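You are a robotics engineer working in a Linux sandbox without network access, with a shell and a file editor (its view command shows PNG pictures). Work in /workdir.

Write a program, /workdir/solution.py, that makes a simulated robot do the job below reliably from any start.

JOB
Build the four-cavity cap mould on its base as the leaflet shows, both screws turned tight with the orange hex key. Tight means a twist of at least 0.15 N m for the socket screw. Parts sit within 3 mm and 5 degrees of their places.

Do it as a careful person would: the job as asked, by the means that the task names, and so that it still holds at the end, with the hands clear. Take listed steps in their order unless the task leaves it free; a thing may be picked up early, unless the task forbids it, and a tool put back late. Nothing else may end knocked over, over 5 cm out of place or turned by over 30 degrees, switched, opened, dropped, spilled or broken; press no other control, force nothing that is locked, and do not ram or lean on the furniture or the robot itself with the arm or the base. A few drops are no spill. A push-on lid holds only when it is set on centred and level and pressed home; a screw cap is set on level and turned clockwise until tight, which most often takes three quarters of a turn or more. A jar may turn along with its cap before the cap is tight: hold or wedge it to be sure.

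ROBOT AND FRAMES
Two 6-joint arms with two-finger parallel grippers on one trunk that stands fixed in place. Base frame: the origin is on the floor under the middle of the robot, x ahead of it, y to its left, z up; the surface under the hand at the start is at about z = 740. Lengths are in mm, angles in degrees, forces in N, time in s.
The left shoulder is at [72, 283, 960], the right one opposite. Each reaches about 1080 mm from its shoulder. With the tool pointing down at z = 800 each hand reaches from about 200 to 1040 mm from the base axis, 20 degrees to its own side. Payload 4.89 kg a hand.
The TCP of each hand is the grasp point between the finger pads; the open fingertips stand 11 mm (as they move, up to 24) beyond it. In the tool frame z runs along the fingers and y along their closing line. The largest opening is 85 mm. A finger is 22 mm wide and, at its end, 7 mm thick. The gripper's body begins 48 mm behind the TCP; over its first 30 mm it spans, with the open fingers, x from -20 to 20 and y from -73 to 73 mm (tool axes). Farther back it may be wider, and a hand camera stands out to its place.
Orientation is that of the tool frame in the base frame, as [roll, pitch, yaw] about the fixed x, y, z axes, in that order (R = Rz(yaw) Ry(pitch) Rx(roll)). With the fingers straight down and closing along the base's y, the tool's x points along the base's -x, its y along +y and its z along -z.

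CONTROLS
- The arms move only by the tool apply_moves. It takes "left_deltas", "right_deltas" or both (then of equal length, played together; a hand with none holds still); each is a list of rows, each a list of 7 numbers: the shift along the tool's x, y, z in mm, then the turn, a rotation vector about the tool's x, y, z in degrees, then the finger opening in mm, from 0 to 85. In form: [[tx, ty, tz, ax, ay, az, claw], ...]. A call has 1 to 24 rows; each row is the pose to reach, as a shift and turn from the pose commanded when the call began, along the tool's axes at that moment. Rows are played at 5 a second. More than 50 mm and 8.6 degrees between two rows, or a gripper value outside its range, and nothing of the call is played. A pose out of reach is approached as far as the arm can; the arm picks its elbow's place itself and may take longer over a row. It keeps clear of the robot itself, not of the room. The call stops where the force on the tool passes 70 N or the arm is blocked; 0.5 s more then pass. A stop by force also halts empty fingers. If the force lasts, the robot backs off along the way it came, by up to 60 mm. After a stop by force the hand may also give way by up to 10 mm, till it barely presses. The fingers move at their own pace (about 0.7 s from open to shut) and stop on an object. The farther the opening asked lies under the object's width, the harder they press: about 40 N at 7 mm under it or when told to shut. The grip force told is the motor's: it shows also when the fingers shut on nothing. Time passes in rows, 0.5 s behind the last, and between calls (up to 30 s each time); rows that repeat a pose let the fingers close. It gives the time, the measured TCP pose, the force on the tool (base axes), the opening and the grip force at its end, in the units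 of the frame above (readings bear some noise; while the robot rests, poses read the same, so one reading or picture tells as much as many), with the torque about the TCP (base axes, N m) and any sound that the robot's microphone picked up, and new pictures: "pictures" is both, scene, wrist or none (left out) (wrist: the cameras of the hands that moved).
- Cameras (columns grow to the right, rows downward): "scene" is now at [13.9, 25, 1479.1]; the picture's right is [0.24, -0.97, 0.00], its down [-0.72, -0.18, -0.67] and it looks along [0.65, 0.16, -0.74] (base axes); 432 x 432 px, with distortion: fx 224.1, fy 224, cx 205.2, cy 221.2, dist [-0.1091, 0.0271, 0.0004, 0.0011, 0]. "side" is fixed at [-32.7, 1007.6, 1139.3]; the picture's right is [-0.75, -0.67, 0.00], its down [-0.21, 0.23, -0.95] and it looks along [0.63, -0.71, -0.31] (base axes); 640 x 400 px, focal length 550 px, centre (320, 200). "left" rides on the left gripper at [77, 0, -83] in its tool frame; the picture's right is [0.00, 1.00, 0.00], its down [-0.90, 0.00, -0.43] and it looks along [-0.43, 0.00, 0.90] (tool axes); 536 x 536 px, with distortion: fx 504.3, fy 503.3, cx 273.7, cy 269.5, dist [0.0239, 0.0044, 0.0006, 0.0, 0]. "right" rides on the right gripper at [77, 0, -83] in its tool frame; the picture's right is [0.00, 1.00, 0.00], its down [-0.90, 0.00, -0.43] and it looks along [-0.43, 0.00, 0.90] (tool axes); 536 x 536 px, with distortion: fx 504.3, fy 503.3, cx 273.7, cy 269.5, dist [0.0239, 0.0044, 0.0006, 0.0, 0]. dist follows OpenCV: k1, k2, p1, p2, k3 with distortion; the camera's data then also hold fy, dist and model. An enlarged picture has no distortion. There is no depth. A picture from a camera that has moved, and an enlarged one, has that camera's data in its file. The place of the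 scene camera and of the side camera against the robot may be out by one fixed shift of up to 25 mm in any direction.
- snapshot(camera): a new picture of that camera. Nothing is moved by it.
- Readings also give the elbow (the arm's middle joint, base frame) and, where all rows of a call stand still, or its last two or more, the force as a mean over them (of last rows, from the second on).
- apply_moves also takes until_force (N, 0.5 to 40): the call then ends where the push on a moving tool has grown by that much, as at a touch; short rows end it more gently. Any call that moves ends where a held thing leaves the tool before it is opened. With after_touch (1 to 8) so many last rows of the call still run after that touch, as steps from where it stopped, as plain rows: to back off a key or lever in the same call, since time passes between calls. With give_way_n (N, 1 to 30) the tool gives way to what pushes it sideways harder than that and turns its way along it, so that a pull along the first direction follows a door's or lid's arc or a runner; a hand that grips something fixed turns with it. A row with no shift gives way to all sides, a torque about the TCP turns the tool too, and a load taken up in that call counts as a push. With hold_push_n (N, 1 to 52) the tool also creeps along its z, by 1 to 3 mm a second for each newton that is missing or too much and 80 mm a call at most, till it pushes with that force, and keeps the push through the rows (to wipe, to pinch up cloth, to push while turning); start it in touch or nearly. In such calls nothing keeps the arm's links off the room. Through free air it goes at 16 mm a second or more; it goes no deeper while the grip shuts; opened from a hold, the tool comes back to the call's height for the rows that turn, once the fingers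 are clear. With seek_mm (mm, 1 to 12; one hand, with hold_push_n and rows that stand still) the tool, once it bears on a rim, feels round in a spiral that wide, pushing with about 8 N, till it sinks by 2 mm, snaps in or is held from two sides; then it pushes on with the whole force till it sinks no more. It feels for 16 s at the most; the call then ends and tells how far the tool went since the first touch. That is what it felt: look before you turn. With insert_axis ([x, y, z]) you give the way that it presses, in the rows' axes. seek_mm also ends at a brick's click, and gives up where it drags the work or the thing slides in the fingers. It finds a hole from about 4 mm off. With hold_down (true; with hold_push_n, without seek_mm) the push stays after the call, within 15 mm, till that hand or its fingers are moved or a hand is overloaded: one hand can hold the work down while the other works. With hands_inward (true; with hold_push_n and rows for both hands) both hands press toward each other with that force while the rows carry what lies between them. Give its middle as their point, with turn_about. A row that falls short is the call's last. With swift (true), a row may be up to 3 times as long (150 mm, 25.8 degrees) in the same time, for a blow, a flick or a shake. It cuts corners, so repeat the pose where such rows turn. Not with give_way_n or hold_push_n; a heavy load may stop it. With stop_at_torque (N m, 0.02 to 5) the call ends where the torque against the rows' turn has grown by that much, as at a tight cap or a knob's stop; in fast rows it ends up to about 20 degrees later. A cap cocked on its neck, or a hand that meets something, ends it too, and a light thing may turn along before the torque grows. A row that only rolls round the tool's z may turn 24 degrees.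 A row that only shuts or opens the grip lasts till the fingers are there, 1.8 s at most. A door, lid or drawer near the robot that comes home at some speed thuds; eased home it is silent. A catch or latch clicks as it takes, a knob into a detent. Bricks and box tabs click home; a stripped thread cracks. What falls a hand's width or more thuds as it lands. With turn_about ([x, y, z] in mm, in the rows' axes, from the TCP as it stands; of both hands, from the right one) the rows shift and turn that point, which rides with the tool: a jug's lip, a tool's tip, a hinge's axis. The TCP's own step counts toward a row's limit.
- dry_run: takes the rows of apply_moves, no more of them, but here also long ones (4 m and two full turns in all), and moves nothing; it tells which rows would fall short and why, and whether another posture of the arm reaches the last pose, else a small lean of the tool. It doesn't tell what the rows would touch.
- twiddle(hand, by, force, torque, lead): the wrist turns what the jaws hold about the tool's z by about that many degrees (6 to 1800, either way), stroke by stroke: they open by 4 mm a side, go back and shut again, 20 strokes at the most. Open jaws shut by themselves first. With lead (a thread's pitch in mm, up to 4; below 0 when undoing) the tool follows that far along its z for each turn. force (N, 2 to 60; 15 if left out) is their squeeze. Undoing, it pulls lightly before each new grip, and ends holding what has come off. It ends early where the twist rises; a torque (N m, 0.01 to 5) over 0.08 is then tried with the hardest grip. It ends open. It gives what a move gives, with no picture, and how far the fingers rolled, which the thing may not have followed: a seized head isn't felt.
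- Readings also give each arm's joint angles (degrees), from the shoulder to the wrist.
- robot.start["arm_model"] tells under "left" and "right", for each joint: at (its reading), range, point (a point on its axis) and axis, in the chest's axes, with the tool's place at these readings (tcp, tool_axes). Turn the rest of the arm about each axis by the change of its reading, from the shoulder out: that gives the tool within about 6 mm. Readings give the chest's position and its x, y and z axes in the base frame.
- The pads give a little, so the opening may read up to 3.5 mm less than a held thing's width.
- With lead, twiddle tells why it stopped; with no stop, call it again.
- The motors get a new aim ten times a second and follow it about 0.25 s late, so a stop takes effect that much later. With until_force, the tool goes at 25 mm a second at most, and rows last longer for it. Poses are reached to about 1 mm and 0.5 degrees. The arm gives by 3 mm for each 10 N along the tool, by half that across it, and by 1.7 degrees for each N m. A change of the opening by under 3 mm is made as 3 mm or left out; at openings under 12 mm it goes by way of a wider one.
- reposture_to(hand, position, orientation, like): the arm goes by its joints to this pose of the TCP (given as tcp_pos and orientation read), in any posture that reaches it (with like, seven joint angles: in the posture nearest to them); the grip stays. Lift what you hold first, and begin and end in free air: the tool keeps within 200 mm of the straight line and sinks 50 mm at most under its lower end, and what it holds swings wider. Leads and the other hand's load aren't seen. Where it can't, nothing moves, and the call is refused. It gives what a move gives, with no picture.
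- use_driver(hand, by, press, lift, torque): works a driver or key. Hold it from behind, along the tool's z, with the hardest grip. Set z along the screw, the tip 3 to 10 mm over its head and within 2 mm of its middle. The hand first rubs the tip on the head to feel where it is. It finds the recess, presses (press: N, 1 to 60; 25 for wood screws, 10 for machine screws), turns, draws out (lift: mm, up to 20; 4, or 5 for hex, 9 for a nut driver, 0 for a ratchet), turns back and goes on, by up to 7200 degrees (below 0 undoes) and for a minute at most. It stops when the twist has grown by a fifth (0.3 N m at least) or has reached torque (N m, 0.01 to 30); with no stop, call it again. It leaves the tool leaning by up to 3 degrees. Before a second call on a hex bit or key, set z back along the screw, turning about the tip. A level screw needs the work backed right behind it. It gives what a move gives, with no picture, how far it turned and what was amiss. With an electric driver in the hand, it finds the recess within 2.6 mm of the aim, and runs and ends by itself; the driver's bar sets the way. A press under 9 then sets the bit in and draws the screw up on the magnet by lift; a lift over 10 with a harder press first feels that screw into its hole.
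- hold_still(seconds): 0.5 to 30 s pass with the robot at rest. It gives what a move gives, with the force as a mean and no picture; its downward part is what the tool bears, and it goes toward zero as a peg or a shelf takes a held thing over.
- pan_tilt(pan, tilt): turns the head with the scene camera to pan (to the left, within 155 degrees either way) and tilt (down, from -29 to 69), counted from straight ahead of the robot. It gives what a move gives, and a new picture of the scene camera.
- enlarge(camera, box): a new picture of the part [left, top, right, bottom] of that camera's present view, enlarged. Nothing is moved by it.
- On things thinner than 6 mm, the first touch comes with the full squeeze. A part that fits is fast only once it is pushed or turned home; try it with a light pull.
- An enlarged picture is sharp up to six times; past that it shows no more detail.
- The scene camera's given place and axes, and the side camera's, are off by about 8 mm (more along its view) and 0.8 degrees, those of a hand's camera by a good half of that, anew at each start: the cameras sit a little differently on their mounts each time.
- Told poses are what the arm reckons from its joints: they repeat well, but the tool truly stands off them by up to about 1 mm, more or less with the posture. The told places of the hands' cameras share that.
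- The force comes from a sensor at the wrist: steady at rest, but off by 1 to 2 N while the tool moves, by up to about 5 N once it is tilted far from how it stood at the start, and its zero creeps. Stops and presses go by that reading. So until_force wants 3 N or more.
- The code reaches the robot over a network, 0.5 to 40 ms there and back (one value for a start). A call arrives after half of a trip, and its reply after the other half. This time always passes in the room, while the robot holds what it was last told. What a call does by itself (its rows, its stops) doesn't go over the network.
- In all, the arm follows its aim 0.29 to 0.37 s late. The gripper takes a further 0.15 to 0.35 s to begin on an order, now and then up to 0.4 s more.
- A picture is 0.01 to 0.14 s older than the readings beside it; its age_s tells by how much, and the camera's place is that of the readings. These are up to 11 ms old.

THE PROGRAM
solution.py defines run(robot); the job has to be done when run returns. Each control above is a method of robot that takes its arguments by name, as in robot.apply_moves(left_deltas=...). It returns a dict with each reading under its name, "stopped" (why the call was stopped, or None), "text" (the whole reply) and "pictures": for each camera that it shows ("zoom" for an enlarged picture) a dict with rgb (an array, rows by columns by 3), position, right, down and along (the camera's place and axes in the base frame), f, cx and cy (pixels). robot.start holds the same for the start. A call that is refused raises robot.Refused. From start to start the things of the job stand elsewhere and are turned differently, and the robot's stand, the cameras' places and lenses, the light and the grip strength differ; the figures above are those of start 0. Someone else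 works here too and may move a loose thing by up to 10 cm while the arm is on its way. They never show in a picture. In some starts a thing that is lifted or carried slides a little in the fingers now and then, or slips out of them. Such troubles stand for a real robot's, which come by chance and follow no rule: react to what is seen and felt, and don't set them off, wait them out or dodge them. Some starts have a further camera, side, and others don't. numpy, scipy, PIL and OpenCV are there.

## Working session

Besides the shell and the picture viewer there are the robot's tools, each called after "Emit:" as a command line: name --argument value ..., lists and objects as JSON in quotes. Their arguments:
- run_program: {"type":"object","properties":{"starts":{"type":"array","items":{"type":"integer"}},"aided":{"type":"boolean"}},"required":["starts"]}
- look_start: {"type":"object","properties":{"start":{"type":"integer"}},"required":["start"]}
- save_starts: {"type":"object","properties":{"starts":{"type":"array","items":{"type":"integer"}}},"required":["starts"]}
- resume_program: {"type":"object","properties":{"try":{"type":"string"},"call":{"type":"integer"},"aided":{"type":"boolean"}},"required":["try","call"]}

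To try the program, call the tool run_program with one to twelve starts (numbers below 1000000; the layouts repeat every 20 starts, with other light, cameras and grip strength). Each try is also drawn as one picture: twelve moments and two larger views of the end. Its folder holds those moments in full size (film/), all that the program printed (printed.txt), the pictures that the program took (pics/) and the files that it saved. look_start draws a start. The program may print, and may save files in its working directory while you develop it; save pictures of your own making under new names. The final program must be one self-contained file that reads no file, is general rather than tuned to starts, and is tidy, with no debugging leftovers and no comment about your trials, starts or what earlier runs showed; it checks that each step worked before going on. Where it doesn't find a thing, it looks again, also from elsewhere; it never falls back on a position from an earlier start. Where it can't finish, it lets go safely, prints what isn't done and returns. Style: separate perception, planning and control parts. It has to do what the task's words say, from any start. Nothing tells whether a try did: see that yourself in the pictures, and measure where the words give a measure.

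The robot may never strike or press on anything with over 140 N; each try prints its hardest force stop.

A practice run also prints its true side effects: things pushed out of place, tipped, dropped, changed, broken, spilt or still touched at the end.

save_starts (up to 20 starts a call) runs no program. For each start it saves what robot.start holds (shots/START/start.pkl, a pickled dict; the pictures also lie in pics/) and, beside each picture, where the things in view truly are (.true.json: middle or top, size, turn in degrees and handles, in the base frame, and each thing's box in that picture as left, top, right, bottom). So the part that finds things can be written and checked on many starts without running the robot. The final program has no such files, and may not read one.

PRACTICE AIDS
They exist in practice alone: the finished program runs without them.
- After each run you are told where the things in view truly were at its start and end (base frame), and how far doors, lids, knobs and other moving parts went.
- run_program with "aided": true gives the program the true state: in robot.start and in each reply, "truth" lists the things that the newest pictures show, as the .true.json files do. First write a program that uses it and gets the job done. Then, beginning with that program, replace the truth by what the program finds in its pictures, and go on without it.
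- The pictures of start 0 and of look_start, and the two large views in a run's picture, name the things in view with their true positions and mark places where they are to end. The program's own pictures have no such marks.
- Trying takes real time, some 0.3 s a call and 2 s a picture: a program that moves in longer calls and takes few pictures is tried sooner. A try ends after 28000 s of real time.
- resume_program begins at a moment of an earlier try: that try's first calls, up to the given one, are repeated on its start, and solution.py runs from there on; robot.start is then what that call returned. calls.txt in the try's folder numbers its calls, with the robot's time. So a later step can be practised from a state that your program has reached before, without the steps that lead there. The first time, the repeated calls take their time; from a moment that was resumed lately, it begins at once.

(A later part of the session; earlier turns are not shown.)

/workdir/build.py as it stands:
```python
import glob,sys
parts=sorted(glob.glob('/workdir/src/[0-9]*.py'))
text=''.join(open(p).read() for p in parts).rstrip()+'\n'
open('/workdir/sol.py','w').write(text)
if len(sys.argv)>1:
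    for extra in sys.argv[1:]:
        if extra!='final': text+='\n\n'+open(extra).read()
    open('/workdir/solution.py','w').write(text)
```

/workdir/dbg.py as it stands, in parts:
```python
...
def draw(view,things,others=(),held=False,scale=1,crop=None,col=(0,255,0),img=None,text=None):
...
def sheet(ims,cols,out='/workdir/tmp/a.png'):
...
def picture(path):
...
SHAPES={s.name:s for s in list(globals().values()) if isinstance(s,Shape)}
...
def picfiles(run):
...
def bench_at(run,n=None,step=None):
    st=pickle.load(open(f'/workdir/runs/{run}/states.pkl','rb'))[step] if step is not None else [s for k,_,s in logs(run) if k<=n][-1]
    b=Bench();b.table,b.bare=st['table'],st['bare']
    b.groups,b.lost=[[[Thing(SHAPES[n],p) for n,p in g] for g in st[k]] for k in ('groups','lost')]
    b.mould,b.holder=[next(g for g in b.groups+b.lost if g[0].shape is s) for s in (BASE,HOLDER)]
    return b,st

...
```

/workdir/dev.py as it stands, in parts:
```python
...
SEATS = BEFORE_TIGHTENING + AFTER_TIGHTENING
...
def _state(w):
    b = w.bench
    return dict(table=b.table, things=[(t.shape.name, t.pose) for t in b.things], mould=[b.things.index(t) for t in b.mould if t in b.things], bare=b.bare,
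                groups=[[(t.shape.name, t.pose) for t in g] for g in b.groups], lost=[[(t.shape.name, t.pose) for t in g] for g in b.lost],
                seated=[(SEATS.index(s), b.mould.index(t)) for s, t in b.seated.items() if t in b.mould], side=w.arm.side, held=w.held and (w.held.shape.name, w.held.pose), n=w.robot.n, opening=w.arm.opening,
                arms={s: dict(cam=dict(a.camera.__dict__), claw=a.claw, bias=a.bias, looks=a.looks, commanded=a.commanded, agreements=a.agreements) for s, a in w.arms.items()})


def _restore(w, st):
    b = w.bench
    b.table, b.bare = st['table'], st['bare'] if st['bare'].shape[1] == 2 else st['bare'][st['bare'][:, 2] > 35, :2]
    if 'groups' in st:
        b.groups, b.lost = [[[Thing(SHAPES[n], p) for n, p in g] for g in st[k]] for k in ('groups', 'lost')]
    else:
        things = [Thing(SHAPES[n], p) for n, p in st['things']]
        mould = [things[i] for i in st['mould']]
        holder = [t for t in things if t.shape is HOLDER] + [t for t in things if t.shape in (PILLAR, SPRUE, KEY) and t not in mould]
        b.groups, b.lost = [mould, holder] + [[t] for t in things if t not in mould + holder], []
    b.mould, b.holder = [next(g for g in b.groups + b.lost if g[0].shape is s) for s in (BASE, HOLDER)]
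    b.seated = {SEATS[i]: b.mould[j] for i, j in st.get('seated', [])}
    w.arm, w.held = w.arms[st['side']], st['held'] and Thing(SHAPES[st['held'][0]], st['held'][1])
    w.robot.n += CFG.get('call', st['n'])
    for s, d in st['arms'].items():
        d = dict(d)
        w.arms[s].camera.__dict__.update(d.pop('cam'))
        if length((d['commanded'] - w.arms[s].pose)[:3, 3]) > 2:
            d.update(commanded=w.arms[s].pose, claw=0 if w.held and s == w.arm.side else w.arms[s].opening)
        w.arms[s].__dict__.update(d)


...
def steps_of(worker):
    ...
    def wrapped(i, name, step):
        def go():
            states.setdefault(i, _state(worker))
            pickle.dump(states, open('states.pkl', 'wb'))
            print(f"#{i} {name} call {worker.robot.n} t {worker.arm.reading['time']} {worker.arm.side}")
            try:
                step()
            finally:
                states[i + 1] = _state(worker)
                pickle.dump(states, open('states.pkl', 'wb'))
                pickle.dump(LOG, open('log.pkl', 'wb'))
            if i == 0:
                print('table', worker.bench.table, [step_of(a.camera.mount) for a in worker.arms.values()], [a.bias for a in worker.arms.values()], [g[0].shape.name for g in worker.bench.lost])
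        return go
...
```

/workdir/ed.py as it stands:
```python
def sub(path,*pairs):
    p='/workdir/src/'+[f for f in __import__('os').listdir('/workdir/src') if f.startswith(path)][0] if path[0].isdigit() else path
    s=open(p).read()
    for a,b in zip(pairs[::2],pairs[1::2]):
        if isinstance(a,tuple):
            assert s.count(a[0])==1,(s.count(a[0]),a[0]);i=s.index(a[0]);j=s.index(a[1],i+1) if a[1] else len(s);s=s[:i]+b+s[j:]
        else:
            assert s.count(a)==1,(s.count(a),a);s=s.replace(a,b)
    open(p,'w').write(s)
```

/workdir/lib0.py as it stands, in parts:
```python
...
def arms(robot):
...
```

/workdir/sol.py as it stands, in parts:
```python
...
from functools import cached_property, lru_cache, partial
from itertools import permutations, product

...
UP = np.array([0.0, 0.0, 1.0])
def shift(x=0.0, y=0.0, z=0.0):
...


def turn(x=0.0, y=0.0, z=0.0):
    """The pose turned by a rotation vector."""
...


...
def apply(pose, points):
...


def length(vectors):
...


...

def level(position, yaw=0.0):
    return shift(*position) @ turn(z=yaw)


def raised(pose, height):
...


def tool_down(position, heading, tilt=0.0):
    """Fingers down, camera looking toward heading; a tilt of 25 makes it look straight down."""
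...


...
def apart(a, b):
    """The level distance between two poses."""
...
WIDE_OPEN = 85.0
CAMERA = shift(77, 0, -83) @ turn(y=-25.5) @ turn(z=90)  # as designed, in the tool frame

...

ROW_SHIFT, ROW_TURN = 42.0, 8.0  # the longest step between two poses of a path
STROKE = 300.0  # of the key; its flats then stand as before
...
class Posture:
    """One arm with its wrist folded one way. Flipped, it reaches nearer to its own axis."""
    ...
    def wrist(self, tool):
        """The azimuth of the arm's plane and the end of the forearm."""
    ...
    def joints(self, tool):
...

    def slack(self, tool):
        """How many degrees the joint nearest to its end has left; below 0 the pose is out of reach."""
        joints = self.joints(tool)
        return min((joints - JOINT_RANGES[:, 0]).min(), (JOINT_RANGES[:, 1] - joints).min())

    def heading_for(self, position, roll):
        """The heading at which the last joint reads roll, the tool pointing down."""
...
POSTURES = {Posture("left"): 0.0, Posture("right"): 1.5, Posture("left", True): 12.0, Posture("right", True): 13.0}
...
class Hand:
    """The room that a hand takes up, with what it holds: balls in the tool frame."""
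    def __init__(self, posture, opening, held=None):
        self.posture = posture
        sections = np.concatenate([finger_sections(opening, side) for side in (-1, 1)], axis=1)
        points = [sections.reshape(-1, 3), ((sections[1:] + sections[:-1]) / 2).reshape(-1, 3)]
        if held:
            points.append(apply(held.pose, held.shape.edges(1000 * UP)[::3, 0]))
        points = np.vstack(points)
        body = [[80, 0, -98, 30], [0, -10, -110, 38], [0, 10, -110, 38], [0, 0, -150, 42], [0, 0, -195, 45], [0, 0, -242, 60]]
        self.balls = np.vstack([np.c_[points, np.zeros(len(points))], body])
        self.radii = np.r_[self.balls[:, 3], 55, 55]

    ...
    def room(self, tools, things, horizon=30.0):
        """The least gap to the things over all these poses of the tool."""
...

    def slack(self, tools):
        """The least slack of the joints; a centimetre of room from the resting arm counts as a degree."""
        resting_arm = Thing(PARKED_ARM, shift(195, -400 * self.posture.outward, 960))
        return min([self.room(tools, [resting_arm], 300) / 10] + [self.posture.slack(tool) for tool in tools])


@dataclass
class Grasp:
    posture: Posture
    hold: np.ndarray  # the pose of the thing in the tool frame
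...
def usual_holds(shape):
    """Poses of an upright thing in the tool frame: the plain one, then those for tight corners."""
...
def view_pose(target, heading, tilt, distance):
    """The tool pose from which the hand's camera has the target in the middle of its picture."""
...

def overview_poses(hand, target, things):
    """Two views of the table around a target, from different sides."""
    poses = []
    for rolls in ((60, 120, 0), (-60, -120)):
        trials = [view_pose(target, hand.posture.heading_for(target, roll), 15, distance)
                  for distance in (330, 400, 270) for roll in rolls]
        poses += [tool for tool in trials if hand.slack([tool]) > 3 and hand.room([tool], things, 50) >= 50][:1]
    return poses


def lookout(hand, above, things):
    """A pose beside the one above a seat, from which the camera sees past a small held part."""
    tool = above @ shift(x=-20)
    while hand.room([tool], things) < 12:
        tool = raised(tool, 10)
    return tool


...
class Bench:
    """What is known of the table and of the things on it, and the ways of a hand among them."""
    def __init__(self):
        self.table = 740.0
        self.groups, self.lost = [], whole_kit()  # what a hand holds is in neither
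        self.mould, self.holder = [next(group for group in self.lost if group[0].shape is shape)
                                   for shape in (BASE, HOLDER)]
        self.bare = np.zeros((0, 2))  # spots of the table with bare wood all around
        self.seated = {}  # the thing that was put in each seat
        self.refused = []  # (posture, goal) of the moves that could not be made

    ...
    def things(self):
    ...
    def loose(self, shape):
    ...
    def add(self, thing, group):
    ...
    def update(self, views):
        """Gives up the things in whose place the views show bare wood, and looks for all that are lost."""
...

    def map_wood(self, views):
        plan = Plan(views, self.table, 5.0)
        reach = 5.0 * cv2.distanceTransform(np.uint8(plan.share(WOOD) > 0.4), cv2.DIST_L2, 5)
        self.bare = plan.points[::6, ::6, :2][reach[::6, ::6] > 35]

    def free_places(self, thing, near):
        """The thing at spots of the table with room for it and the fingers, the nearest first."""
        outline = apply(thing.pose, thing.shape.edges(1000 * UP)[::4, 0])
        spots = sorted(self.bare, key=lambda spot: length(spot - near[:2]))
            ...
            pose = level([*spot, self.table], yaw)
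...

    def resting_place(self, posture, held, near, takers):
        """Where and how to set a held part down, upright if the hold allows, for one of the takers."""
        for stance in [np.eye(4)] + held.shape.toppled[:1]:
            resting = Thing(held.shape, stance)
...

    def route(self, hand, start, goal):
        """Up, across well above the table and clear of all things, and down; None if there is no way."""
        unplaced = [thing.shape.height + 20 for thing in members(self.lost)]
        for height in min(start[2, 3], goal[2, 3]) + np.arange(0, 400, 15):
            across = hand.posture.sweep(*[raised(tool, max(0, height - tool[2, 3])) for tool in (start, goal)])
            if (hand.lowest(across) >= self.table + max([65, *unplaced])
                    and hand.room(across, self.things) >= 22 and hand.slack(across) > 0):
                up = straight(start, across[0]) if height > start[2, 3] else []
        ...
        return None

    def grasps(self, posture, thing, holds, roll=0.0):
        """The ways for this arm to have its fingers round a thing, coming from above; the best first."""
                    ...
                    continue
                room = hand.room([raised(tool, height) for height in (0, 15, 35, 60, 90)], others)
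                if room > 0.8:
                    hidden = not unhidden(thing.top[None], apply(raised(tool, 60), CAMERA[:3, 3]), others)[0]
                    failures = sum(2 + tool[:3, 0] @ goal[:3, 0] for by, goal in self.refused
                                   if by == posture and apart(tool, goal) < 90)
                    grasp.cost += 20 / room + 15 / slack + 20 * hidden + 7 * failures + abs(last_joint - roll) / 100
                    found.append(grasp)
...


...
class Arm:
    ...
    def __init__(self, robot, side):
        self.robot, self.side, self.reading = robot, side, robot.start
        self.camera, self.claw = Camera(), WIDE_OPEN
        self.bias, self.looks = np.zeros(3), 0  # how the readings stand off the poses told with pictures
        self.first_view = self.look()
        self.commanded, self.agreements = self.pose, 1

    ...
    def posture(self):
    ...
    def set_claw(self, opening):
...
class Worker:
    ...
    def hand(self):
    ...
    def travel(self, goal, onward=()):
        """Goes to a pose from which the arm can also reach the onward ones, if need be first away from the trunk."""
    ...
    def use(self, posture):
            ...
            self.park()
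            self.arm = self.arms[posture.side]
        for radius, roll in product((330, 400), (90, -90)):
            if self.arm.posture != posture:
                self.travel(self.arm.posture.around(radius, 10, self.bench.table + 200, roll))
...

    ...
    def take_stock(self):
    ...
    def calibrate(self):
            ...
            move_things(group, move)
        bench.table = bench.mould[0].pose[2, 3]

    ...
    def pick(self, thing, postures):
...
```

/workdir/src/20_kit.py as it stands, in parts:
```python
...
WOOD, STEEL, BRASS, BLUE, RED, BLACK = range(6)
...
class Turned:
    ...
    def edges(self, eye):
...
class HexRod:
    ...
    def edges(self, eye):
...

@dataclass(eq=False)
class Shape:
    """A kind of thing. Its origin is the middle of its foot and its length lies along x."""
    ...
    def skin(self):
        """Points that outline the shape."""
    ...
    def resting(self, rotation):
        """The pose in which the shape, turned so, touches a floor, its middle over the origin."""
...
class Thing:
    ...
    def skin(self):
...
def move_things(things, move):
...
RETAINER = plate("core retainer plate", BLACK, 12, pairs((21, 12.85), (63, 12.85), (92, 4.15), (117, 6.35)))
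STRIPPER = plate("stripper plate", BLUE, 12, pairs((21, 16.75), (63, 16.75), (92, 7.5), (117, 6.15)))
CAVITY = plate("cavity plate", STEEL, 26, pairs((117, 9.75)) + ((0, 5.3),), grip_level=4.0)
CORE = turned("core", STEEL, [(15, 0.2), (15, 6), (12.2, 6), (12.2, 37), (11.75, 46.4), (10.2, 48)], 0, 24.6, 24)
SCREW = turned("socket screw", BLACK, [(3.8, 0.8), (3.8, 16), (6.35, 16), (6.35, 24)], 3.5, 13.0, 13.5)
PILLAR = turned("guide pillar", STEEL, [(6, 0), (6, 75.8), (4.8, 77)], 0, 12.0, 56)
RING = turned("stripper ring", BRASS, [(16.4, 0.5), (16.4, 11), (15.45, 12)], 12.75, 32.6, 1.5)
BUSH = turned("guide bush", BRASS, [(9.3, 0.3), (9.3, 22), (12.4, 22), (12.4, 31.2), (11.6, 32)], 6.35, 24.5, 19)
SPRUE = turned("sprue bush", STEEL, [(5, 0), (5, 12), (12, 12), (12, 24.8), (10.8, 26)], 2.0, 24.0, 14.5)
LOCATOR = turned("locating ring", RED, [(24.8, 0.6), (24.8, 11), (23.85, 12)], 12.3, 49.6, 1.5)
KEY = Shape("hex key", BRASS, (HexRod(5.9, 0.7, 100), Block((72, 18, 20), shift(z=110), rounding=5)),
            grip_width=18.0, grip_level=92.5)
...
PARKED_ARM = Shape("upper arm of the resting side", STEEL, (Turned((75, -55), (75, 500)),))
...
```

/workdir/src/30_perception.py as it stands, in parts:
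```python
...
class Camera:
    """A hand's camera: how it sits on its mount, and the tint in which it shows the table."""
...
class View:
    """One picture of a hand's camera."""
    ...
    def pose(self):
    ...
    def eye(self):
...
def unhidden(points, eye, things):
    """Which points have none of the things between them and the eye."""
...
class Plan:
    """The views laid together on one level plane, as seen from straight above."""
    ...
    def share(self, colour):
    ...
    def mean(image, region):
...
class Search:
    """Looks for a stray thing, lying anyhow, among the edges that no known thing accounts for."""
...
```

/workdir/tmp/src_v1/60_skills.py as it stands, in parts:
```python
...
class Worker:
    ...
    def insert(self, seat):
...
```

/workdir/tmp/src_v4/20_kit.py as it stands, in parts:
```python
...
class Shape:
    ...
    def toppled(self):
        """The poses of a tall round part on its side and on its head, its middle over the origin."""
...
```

```bash
cd /workdir && cat > tmp/u2.py <<'E'
import sys; sys.path.insert(0,'/workdir')
from dbg import *
ims=[]
for run,lo,hi,name in (('032_start54',87,93,'core'),('032_start55',610,616,'stripper ring')):
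    b,st=bench_at(run,hi);cam=Camera();
    fs=[f for n,f in picfiles(run) if lo<=n<=hi];cam.__dict__.update(st['arms'][fs[0].split('_')[-1][:-4]]['cam'])
    views=[View(picture(f),cam,85) for f in fs];shape=SHAPES[name]
    known=b.things if shape is CORE else b.things[:-1]
    S=Search(views,known,b.table)
    for v in S.views:
        ims+=[draw(v,known),cv2.cvtColor(np.uint8(255*S.maps[v].max(0)),cv2.COLOR_GRAY2BGR)]
sheet([cv2.resize(i,(450,450)) for i in ims],4)
E
python3 tmp/u2.py
```

```text
(no output)
```

View /workdir/tmp/a.png

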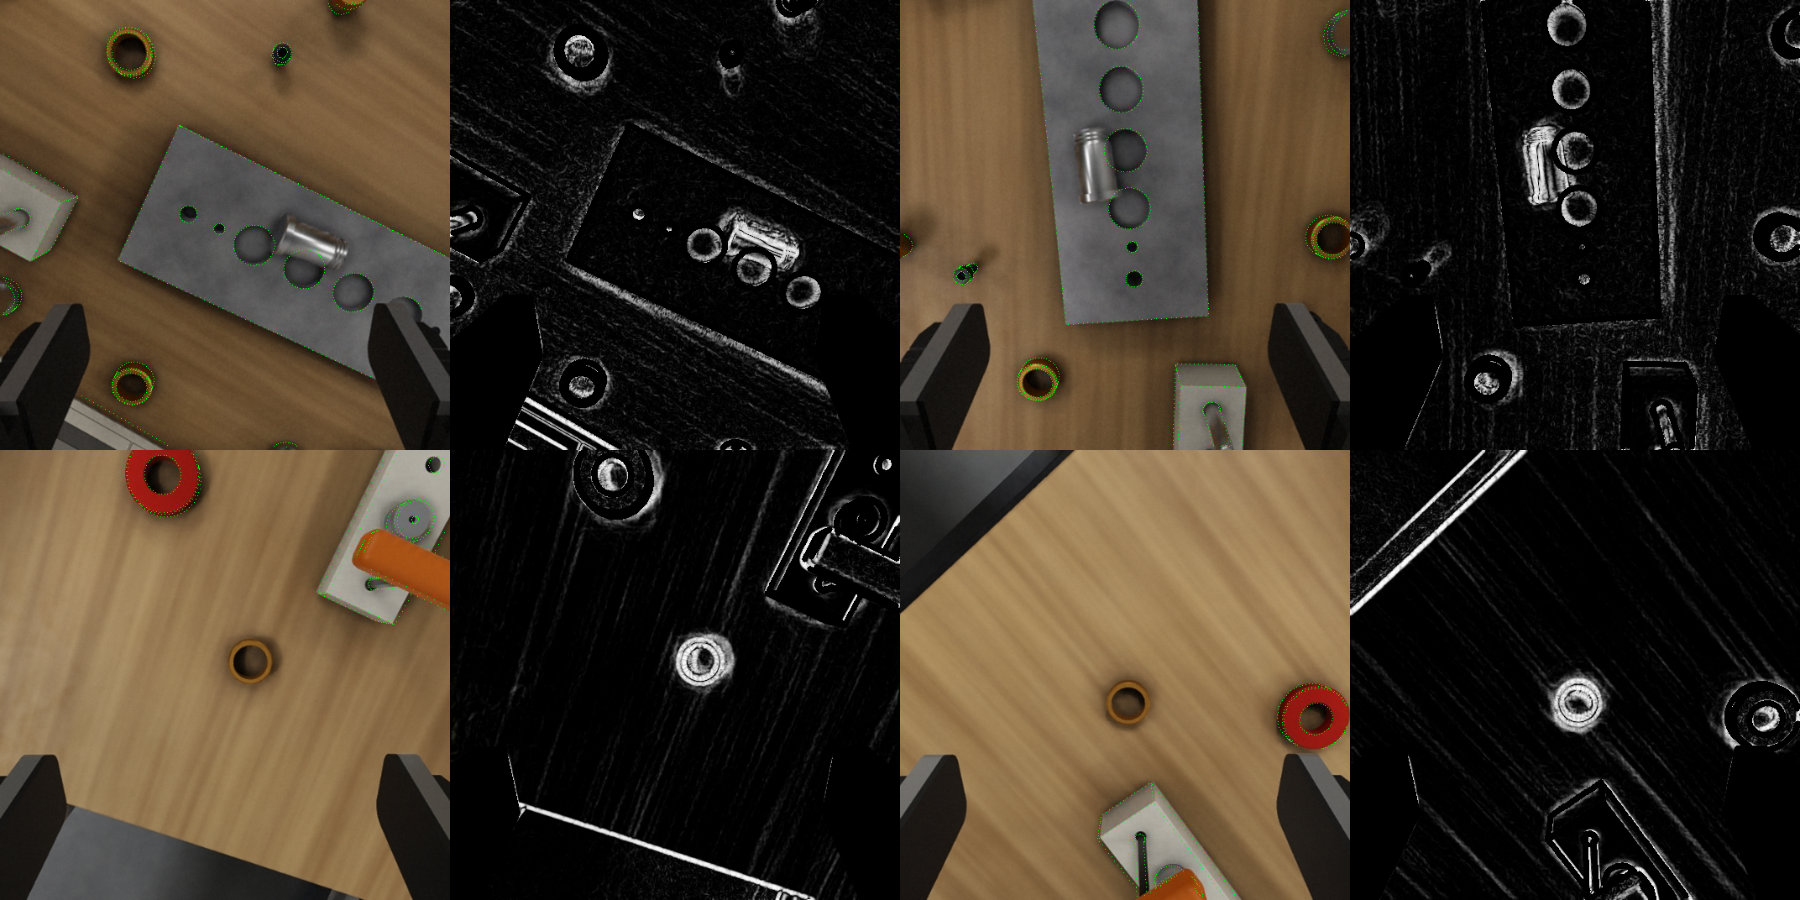

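```bash
cd /workdir && cat > tmp/e3.py <<'E'
import sys; sys.path.insert(0,'/workdir')
from ed import sub
sub('10','from itertools import permutations, product','from itertools import islice, permutations, product',
'def level(position','''def distance_to_segment(points, start, end):
    along = np.clip((points - start) @ (end - start) / length(end - start) ** 2, 0, 1)
    return length(points - start - along[..., None] * (end - start))


def level(position''')
sub('40',
'''    def slack(self, tool):
        """How many degrees the joint''','''    def own_links(self, tool):
        """The parts of the arm that its hand could run into, each as a rod: start, end, radius."""
        frame = turn(z=self.wrist(tool)[0])
        shoulder = self.root - 138 * self.outward * frame[:3, 1]
        upper_arm = (frame @ turn(y=self.joints(tool)[1]))[:3, 2]
        return [(self.root - 160 * UP, self.root + 20 * UP, 76), (self.root, shoulder, 70),
                (shoulder, shoulder + 400 * upper_arm, 76)]

    def slack(self, tool):
        """How many degrees the joint''',
'''            points.append(apply(held.pose, held.shape.edges(1000 * UP)[::3, 0]))''','''            points.append(held.skin[::3])''',
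'''        body = [[80, 0, -98, 30], [0, -10, -110, 38], [0, 10, -110, 38], [0, 0, -150, 42], [0, 0, -195, 45], [0, 0, -242, 60]]
        self.balls = np.vstack([np.c_[points, np.zeros(len(points))], body])
        self.radii = np.r_[self.balls[:, 3], 55, 55]''','''        self.balls = np.vstack([np.c_[points, np.zeros(len(points))], HAND_BODY])
        self.radii = np.r_[self.balls[:, 3], 60, 60]''',
('    def slack(self, tools):','@dataclass\nclass Grasp'),'''    def slack(self, tools):
        """The least slack of the joints; each 2 mm of room from the arms themselves count as a degree."""
        resting_arm = Thing(PARKED_ARM, shift(195, -400 * self.posture.outward, 960))
        gaps = [(distance_to_segment(centres, start, end) - self.radii).min() - radius
                for tool, centres in zip(tools, self.centres(tools)) for start, end, radius in self.posture.own_links(tool)]
        return min(self.room(tools, [resting_arm], 60) / 2, min(gaps) / 2, *map(self.posture.slack, tools))


''',
('def overview_poses','def lookout'),'''def poses_around(hand, target, things, distance):
    """Views of a target from four sides, as slanting and as near as the room allows."""
    poses = []
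    for roll in (135, 45, -45, -135):
        trials = (view_pose(target, hand.posture.heading_for(target, roll), tilt, distance + more)
                  for tilt in (-5, 10, 50, 30) for more in (0, 40, 90, 150))
        poses += islice((tool for tool in trials if hand.slack([tool]) > 5 and hand.room([tool], things, 35) >= 35), 1)
    return poses


''',
'''        for height in min(start[2, 3], goal[2, 3]) + np.arange(0, 400, 15):''','''        least_slack = min(2.0, hand.slack([start]) - 0.5)
        for height in min(start[2, 3], goal[2, 3]) + np.arange(0, 400, 15):''',
'hand.slack(across) > 0)','hand.slack(across) > least_slack)',
'''                room = hand.room([raised(tool, height) for height in (0, 15, 35, 60, 90)], others)
                if room > 0.8:
                    hidden = not unhidden(thing.top[None], apply(raised(tool, 60), CAMERA[:3, 3]), others)[0]
                    failures = sum(2 + tool[:3, 0] @ goal[:3, 0] for by, goal in self.refused
                                   if by == posture and apart(tool, goal) < 90)
''','''                room = hand.room([raised(tool, height) for height in (0, 15, 35, 60, 90)], others)
                failures = sum(2 + tool[:3, 0] @ goal[:3, 0] for by, goal in self.refused
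                               if by == posture and apart(tool, goal) < 90)
                if room > 0.8 and failures < 7:
                    hidden = not unhidden(thing.top[None], apply(raised(tool, 60), CAMERA[:3, 3]), others)[0]
''',
('    def map_wood','    def free_places'),'''    def set_level(self, table):
        move_things(self.things, shift(z=table - self.table))
        self.table = table

    def map_wood(self, views):
        plan = Plan(views, self.table, 5.0)
        _, patches = cv2.connectedComponents(cv2.erode(np.uint8(plan.share(WOOD) > 0.4), np.ones((3, 3))))
        top = patches == np.bincount(patches[patches > 0]).argmax()
        reach = 5.0 * cv2.distanceTransform(np.uint8(top), cv2.DIST_L2, 5)
        self.bare = plan.points[::6, ::6, :2][reach[::6, ::6] > 30]
        self.borders = ConvexHull(plan.points[top][:, :2]).equations

    def over_table(self, points):
        return (points[..., :2] @ self.borders[:, :2].T + self.borders[:, 2] < 0).all(-1)

''',
'''        self.seated = {}''','''        self.borders = np.zeros((0, 3))  # the lines that bound the table
        self.seated = {}''',
'[np.eye(4)] + held.shape.toppled[:1]','[np.eye(4), held.shape.resting(turn(y=90))]')
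sub('25','CAMERA = ','''HAND_BODY = [[80, 0, -98, 28], [0, -10, -110, 38], [0, 10, -110, 38],  # balls: x, y, z, radius
             [0, 0, -150, 45], [0, 0, -195, 42], [0, 0, -242, 42]]
CAMERA = ''')
sub('50','''        self.camera, self.claw = Camera(), WIDE_OPEN
''','''        self.camera, self.claw = Camera(), WIDE_OPEN
        self.table = TABLE_LEVEL  # by this arm's reckoning
''')
sub('40','self.table = 740.0','self.table = TABLE_LEVEL','ROW_SHIFT, ROW_TURN =','TABLE_LEVEL = 740.0  # until it is measured\nROW_SHIFT, ROW_TURN =')
sub('60','''            self.arm = self.arms[posture.side]
''','''            self.arm = self.arms[posture.side]
            self.bench.set_level(self.arm.table)
''','bench.table = bench.mould[0].pose[2, 3]','bench.table = self.arm.table = bench.mould[0].pose[2, 3]')
sub('/workdir/dev.py','bare=b.bare,','bare=b.bare, borders=b.borders,','claw=a.claw,','claw=a.claw, table=a.table,',
"    if 'groups' in st:","    b.borders = st.get('borders', b.borders)\n    if 'groups' in st:",
"print('table', worker.bench.table,","print('table', [a.table for a in worker.arms.values()],")
sub('/workdir/dbg.py',"b=Bench();b.table,b.bare=st['table'],st['bare']","b=Bench();b.table,b.bare=st['table'],st['bare'];b.borders=st.get('borders',b.borders)")
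E
python3 tmp/e3.py && cat > tmp/drop.py <<'E'
import random
def main():
    w.take_stock()
    b=w.bench
    print('table', [a.table for a in w.arms.values()])
    rng=random.Random(int(sum(w.robot.start['left_tcp_pos'])*10))
    shapes=[CORE,SCREW,PILLAR,BUSH,SPRUE,RING,LOCATOR,KEY,rng.choice([RETAINER,STRIPPER,CAVITY])]
    rng.shuffle(shapes)
    shapes=shapes[:8]
    events=[];truths=[]
    def shoot(tools):
        out=[]
        for tool in tools:
            with suppress(Mishap):
                w.travel(tool)
                r=w.robot.snapshot(camera=w.arm.side);truths.append(r.get('truth'))
                out.append((w.robot.n,r.get('truth')))
        return out
    for shape in shapes:
        try:
            thing=rng.choice([t for t in b.loose(shape)])
            w.pick(thing,POSTURES)
            seat=[s for s in SEATS if s.shape is (SCREW if shape is KEY else shape)]
            spot=apply(b.mould[0].pose,[rng.choice(seat).x,0,seat[0].level+seat[0].lead+35])
            goal=tool_down(spot+UP*w.held.pose[2,3],w.arm.posture.heading_for(spot,rng.uniform(-120,120)))
            path=b.route(w.hand(),w.arm.commanded,goal) or [raised(w.arm.commanded,25)]
            k=rng.randrange(min(len(path),20)) if rng.random()<.6 else min(len(path),20)-1
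            path=(path+path[-1:]*4)[:k+3]
            rows=w.arm.rows(path)
            for row in list(rows.values())[0][k:]: row[6]=85.0
            w.arm.reading=w.robot.apply_moves(**rows)
            w.arm.commanded=w.arm.pose;w.arm.set_claw(85)
            b.lost.append([w.held]);w.held=None
            spot=np.r_[w.arm.pose[:2,3],b.table]
            ev=dict(shape=shape.name,state=_state(w),spot=spot,k=k)
            ev['far']=shoot(poses_around(w.hand(),spot,b.things,300))
            found=[t for _,tr in ev['far'] for t in (tr['things'] if isinstance(tr,dict) and 'things' in tr else tr or []) if shape.name.split()[-1] in t['name'] and (shape is not CORE or t['name']=='core') and (shape.name.split()[0] in t['name'] or shape in (KEY,SCREW))
                   and all(length(np.array(t['centre'])-o.middle)>12 for o in b.things if o.shape is shape)]
            print(shape.name,k,spot,found[:1])
            if found:
                t=ev['truth']=found[0];c=np.array(t['centre'],float)
                if not shape.round:
                    b.groups.append([Thing(shape,level(c,t['yaw'])@shift(*-shape.bounds.mean(0)))])
                ev['near']=shoot(poses_around(w.hand(),c,b.things,210)[::-1]) if shape.round else []
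            b.lost=[]
            events.append(ev);pickle.dump(events,open('events.pkl','wb'))
        except Mishap as m:
            print(shape.name,m)
            if w.held: w.arm.set_claw(85);w.held=None
            b.lost=[]
        except (KeyError,TypeError) as m:
            print('ERR',repr(m),str(truths[-1])[:300]);events.append(ev);pickle.dump(events,open('events.pkl','wb'));b.lost=[]
main()
E
echo '{"step":0,"script":"drop.py"}' > cfg.json; sed -i 's/\[-900:\]/[-CFG.get("tail", 900):]/' dev.py; echo '{"step":0,"script":"drop.py","tail":150}' > cfg.json; python3 build.py dev.py && cat > tmp/u3.py <<'E'
import sys; sys.path.insert(0,'/workdir')
from dbg import *
import os
seen=set()
for d in sorted(glob.glob('/workdir/runs/03[12]*'))+sorted(glob.glob('/workdir/runs/027*')):
    n=int(d.split('start')[1])%20
    if n in seen: continue
    seen.add(n)
    try: b,st=bench_at(os.path.basename(d),step=1)
    except Exception as e: print(d,e);continue
    out=[]
    for t in b.things:
        if t.shape.grip_width:
            ok=''.join(k for k,P in zip('LRlr',POSTURES) if b.grasps(P,t,usual_holds(t.shape)[:3]))
            if 'L' not in ok: out.append(f'{t.shape.name.split()[-1]}{t.pose[:2,3].round()}:{ok}')
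    print(n,out,[len(poses_around(Hand(Posture('left'),85),t.pose[:3,3],b.things,300)) for t in b.things if not t.shape.round])
E
timeout 500 python3 tmp/u3.py
```

```text
6 [] [4, 4, 4, 4, 4, 4, 4]
10 ['plate[271. 485.]:l'] [4, 4, 4, 4, 4, 4, 4]
11 ['plate[293. 359.]:l'] [4, 4, 4, 4, 4, 4, 4]
12 ['plate[268. 528.]:l', 'ring[ 731. -234.]:R', 'ring[ 318. -379.]:r', 'ring[ 597. -383.]:Rr'] [4, 4, 4, 4, 4, 4, 4]
1 ['plate[269. 522.]:l'] [4, 4, 4, 4, 4, 4, 4]
13 [] [4, 4, 4, 4, 4, 4, 4]
14 ['plate[271. 373.]:l'] [4, 4, 4, 4, 4, 4, 4]
15 ['plate[271. 503.]:l'] [4, 4, 4, 4, 4, 4, 4]
16 [] [4, 4, 4, 4, 4, 4, 4]
17 [] [4, 4, 4, 4, 4, 4, 4]
18 ['plate[295. 545.]:l'] [4, 4, 4, 4, 4, 4, 4]
0 ['ring[ 706. -229.]:R'] [4, 4, 4, 4, 4, 4, 4]
3 [] [4, 4, 4, 4, 4, 4, 4]
4 ['plate[306. 473.]:l', 'key[ 511. -337.]:R', 'ring[ 309. -390.]:r'] [4, 4, 4, 4, 4, 4, 4]
5 ['ring[ 589. -351.]:Rr', 'screw[ 542. -294.]:'] [4, 4, 4, 4, 4, 4, 4]
```

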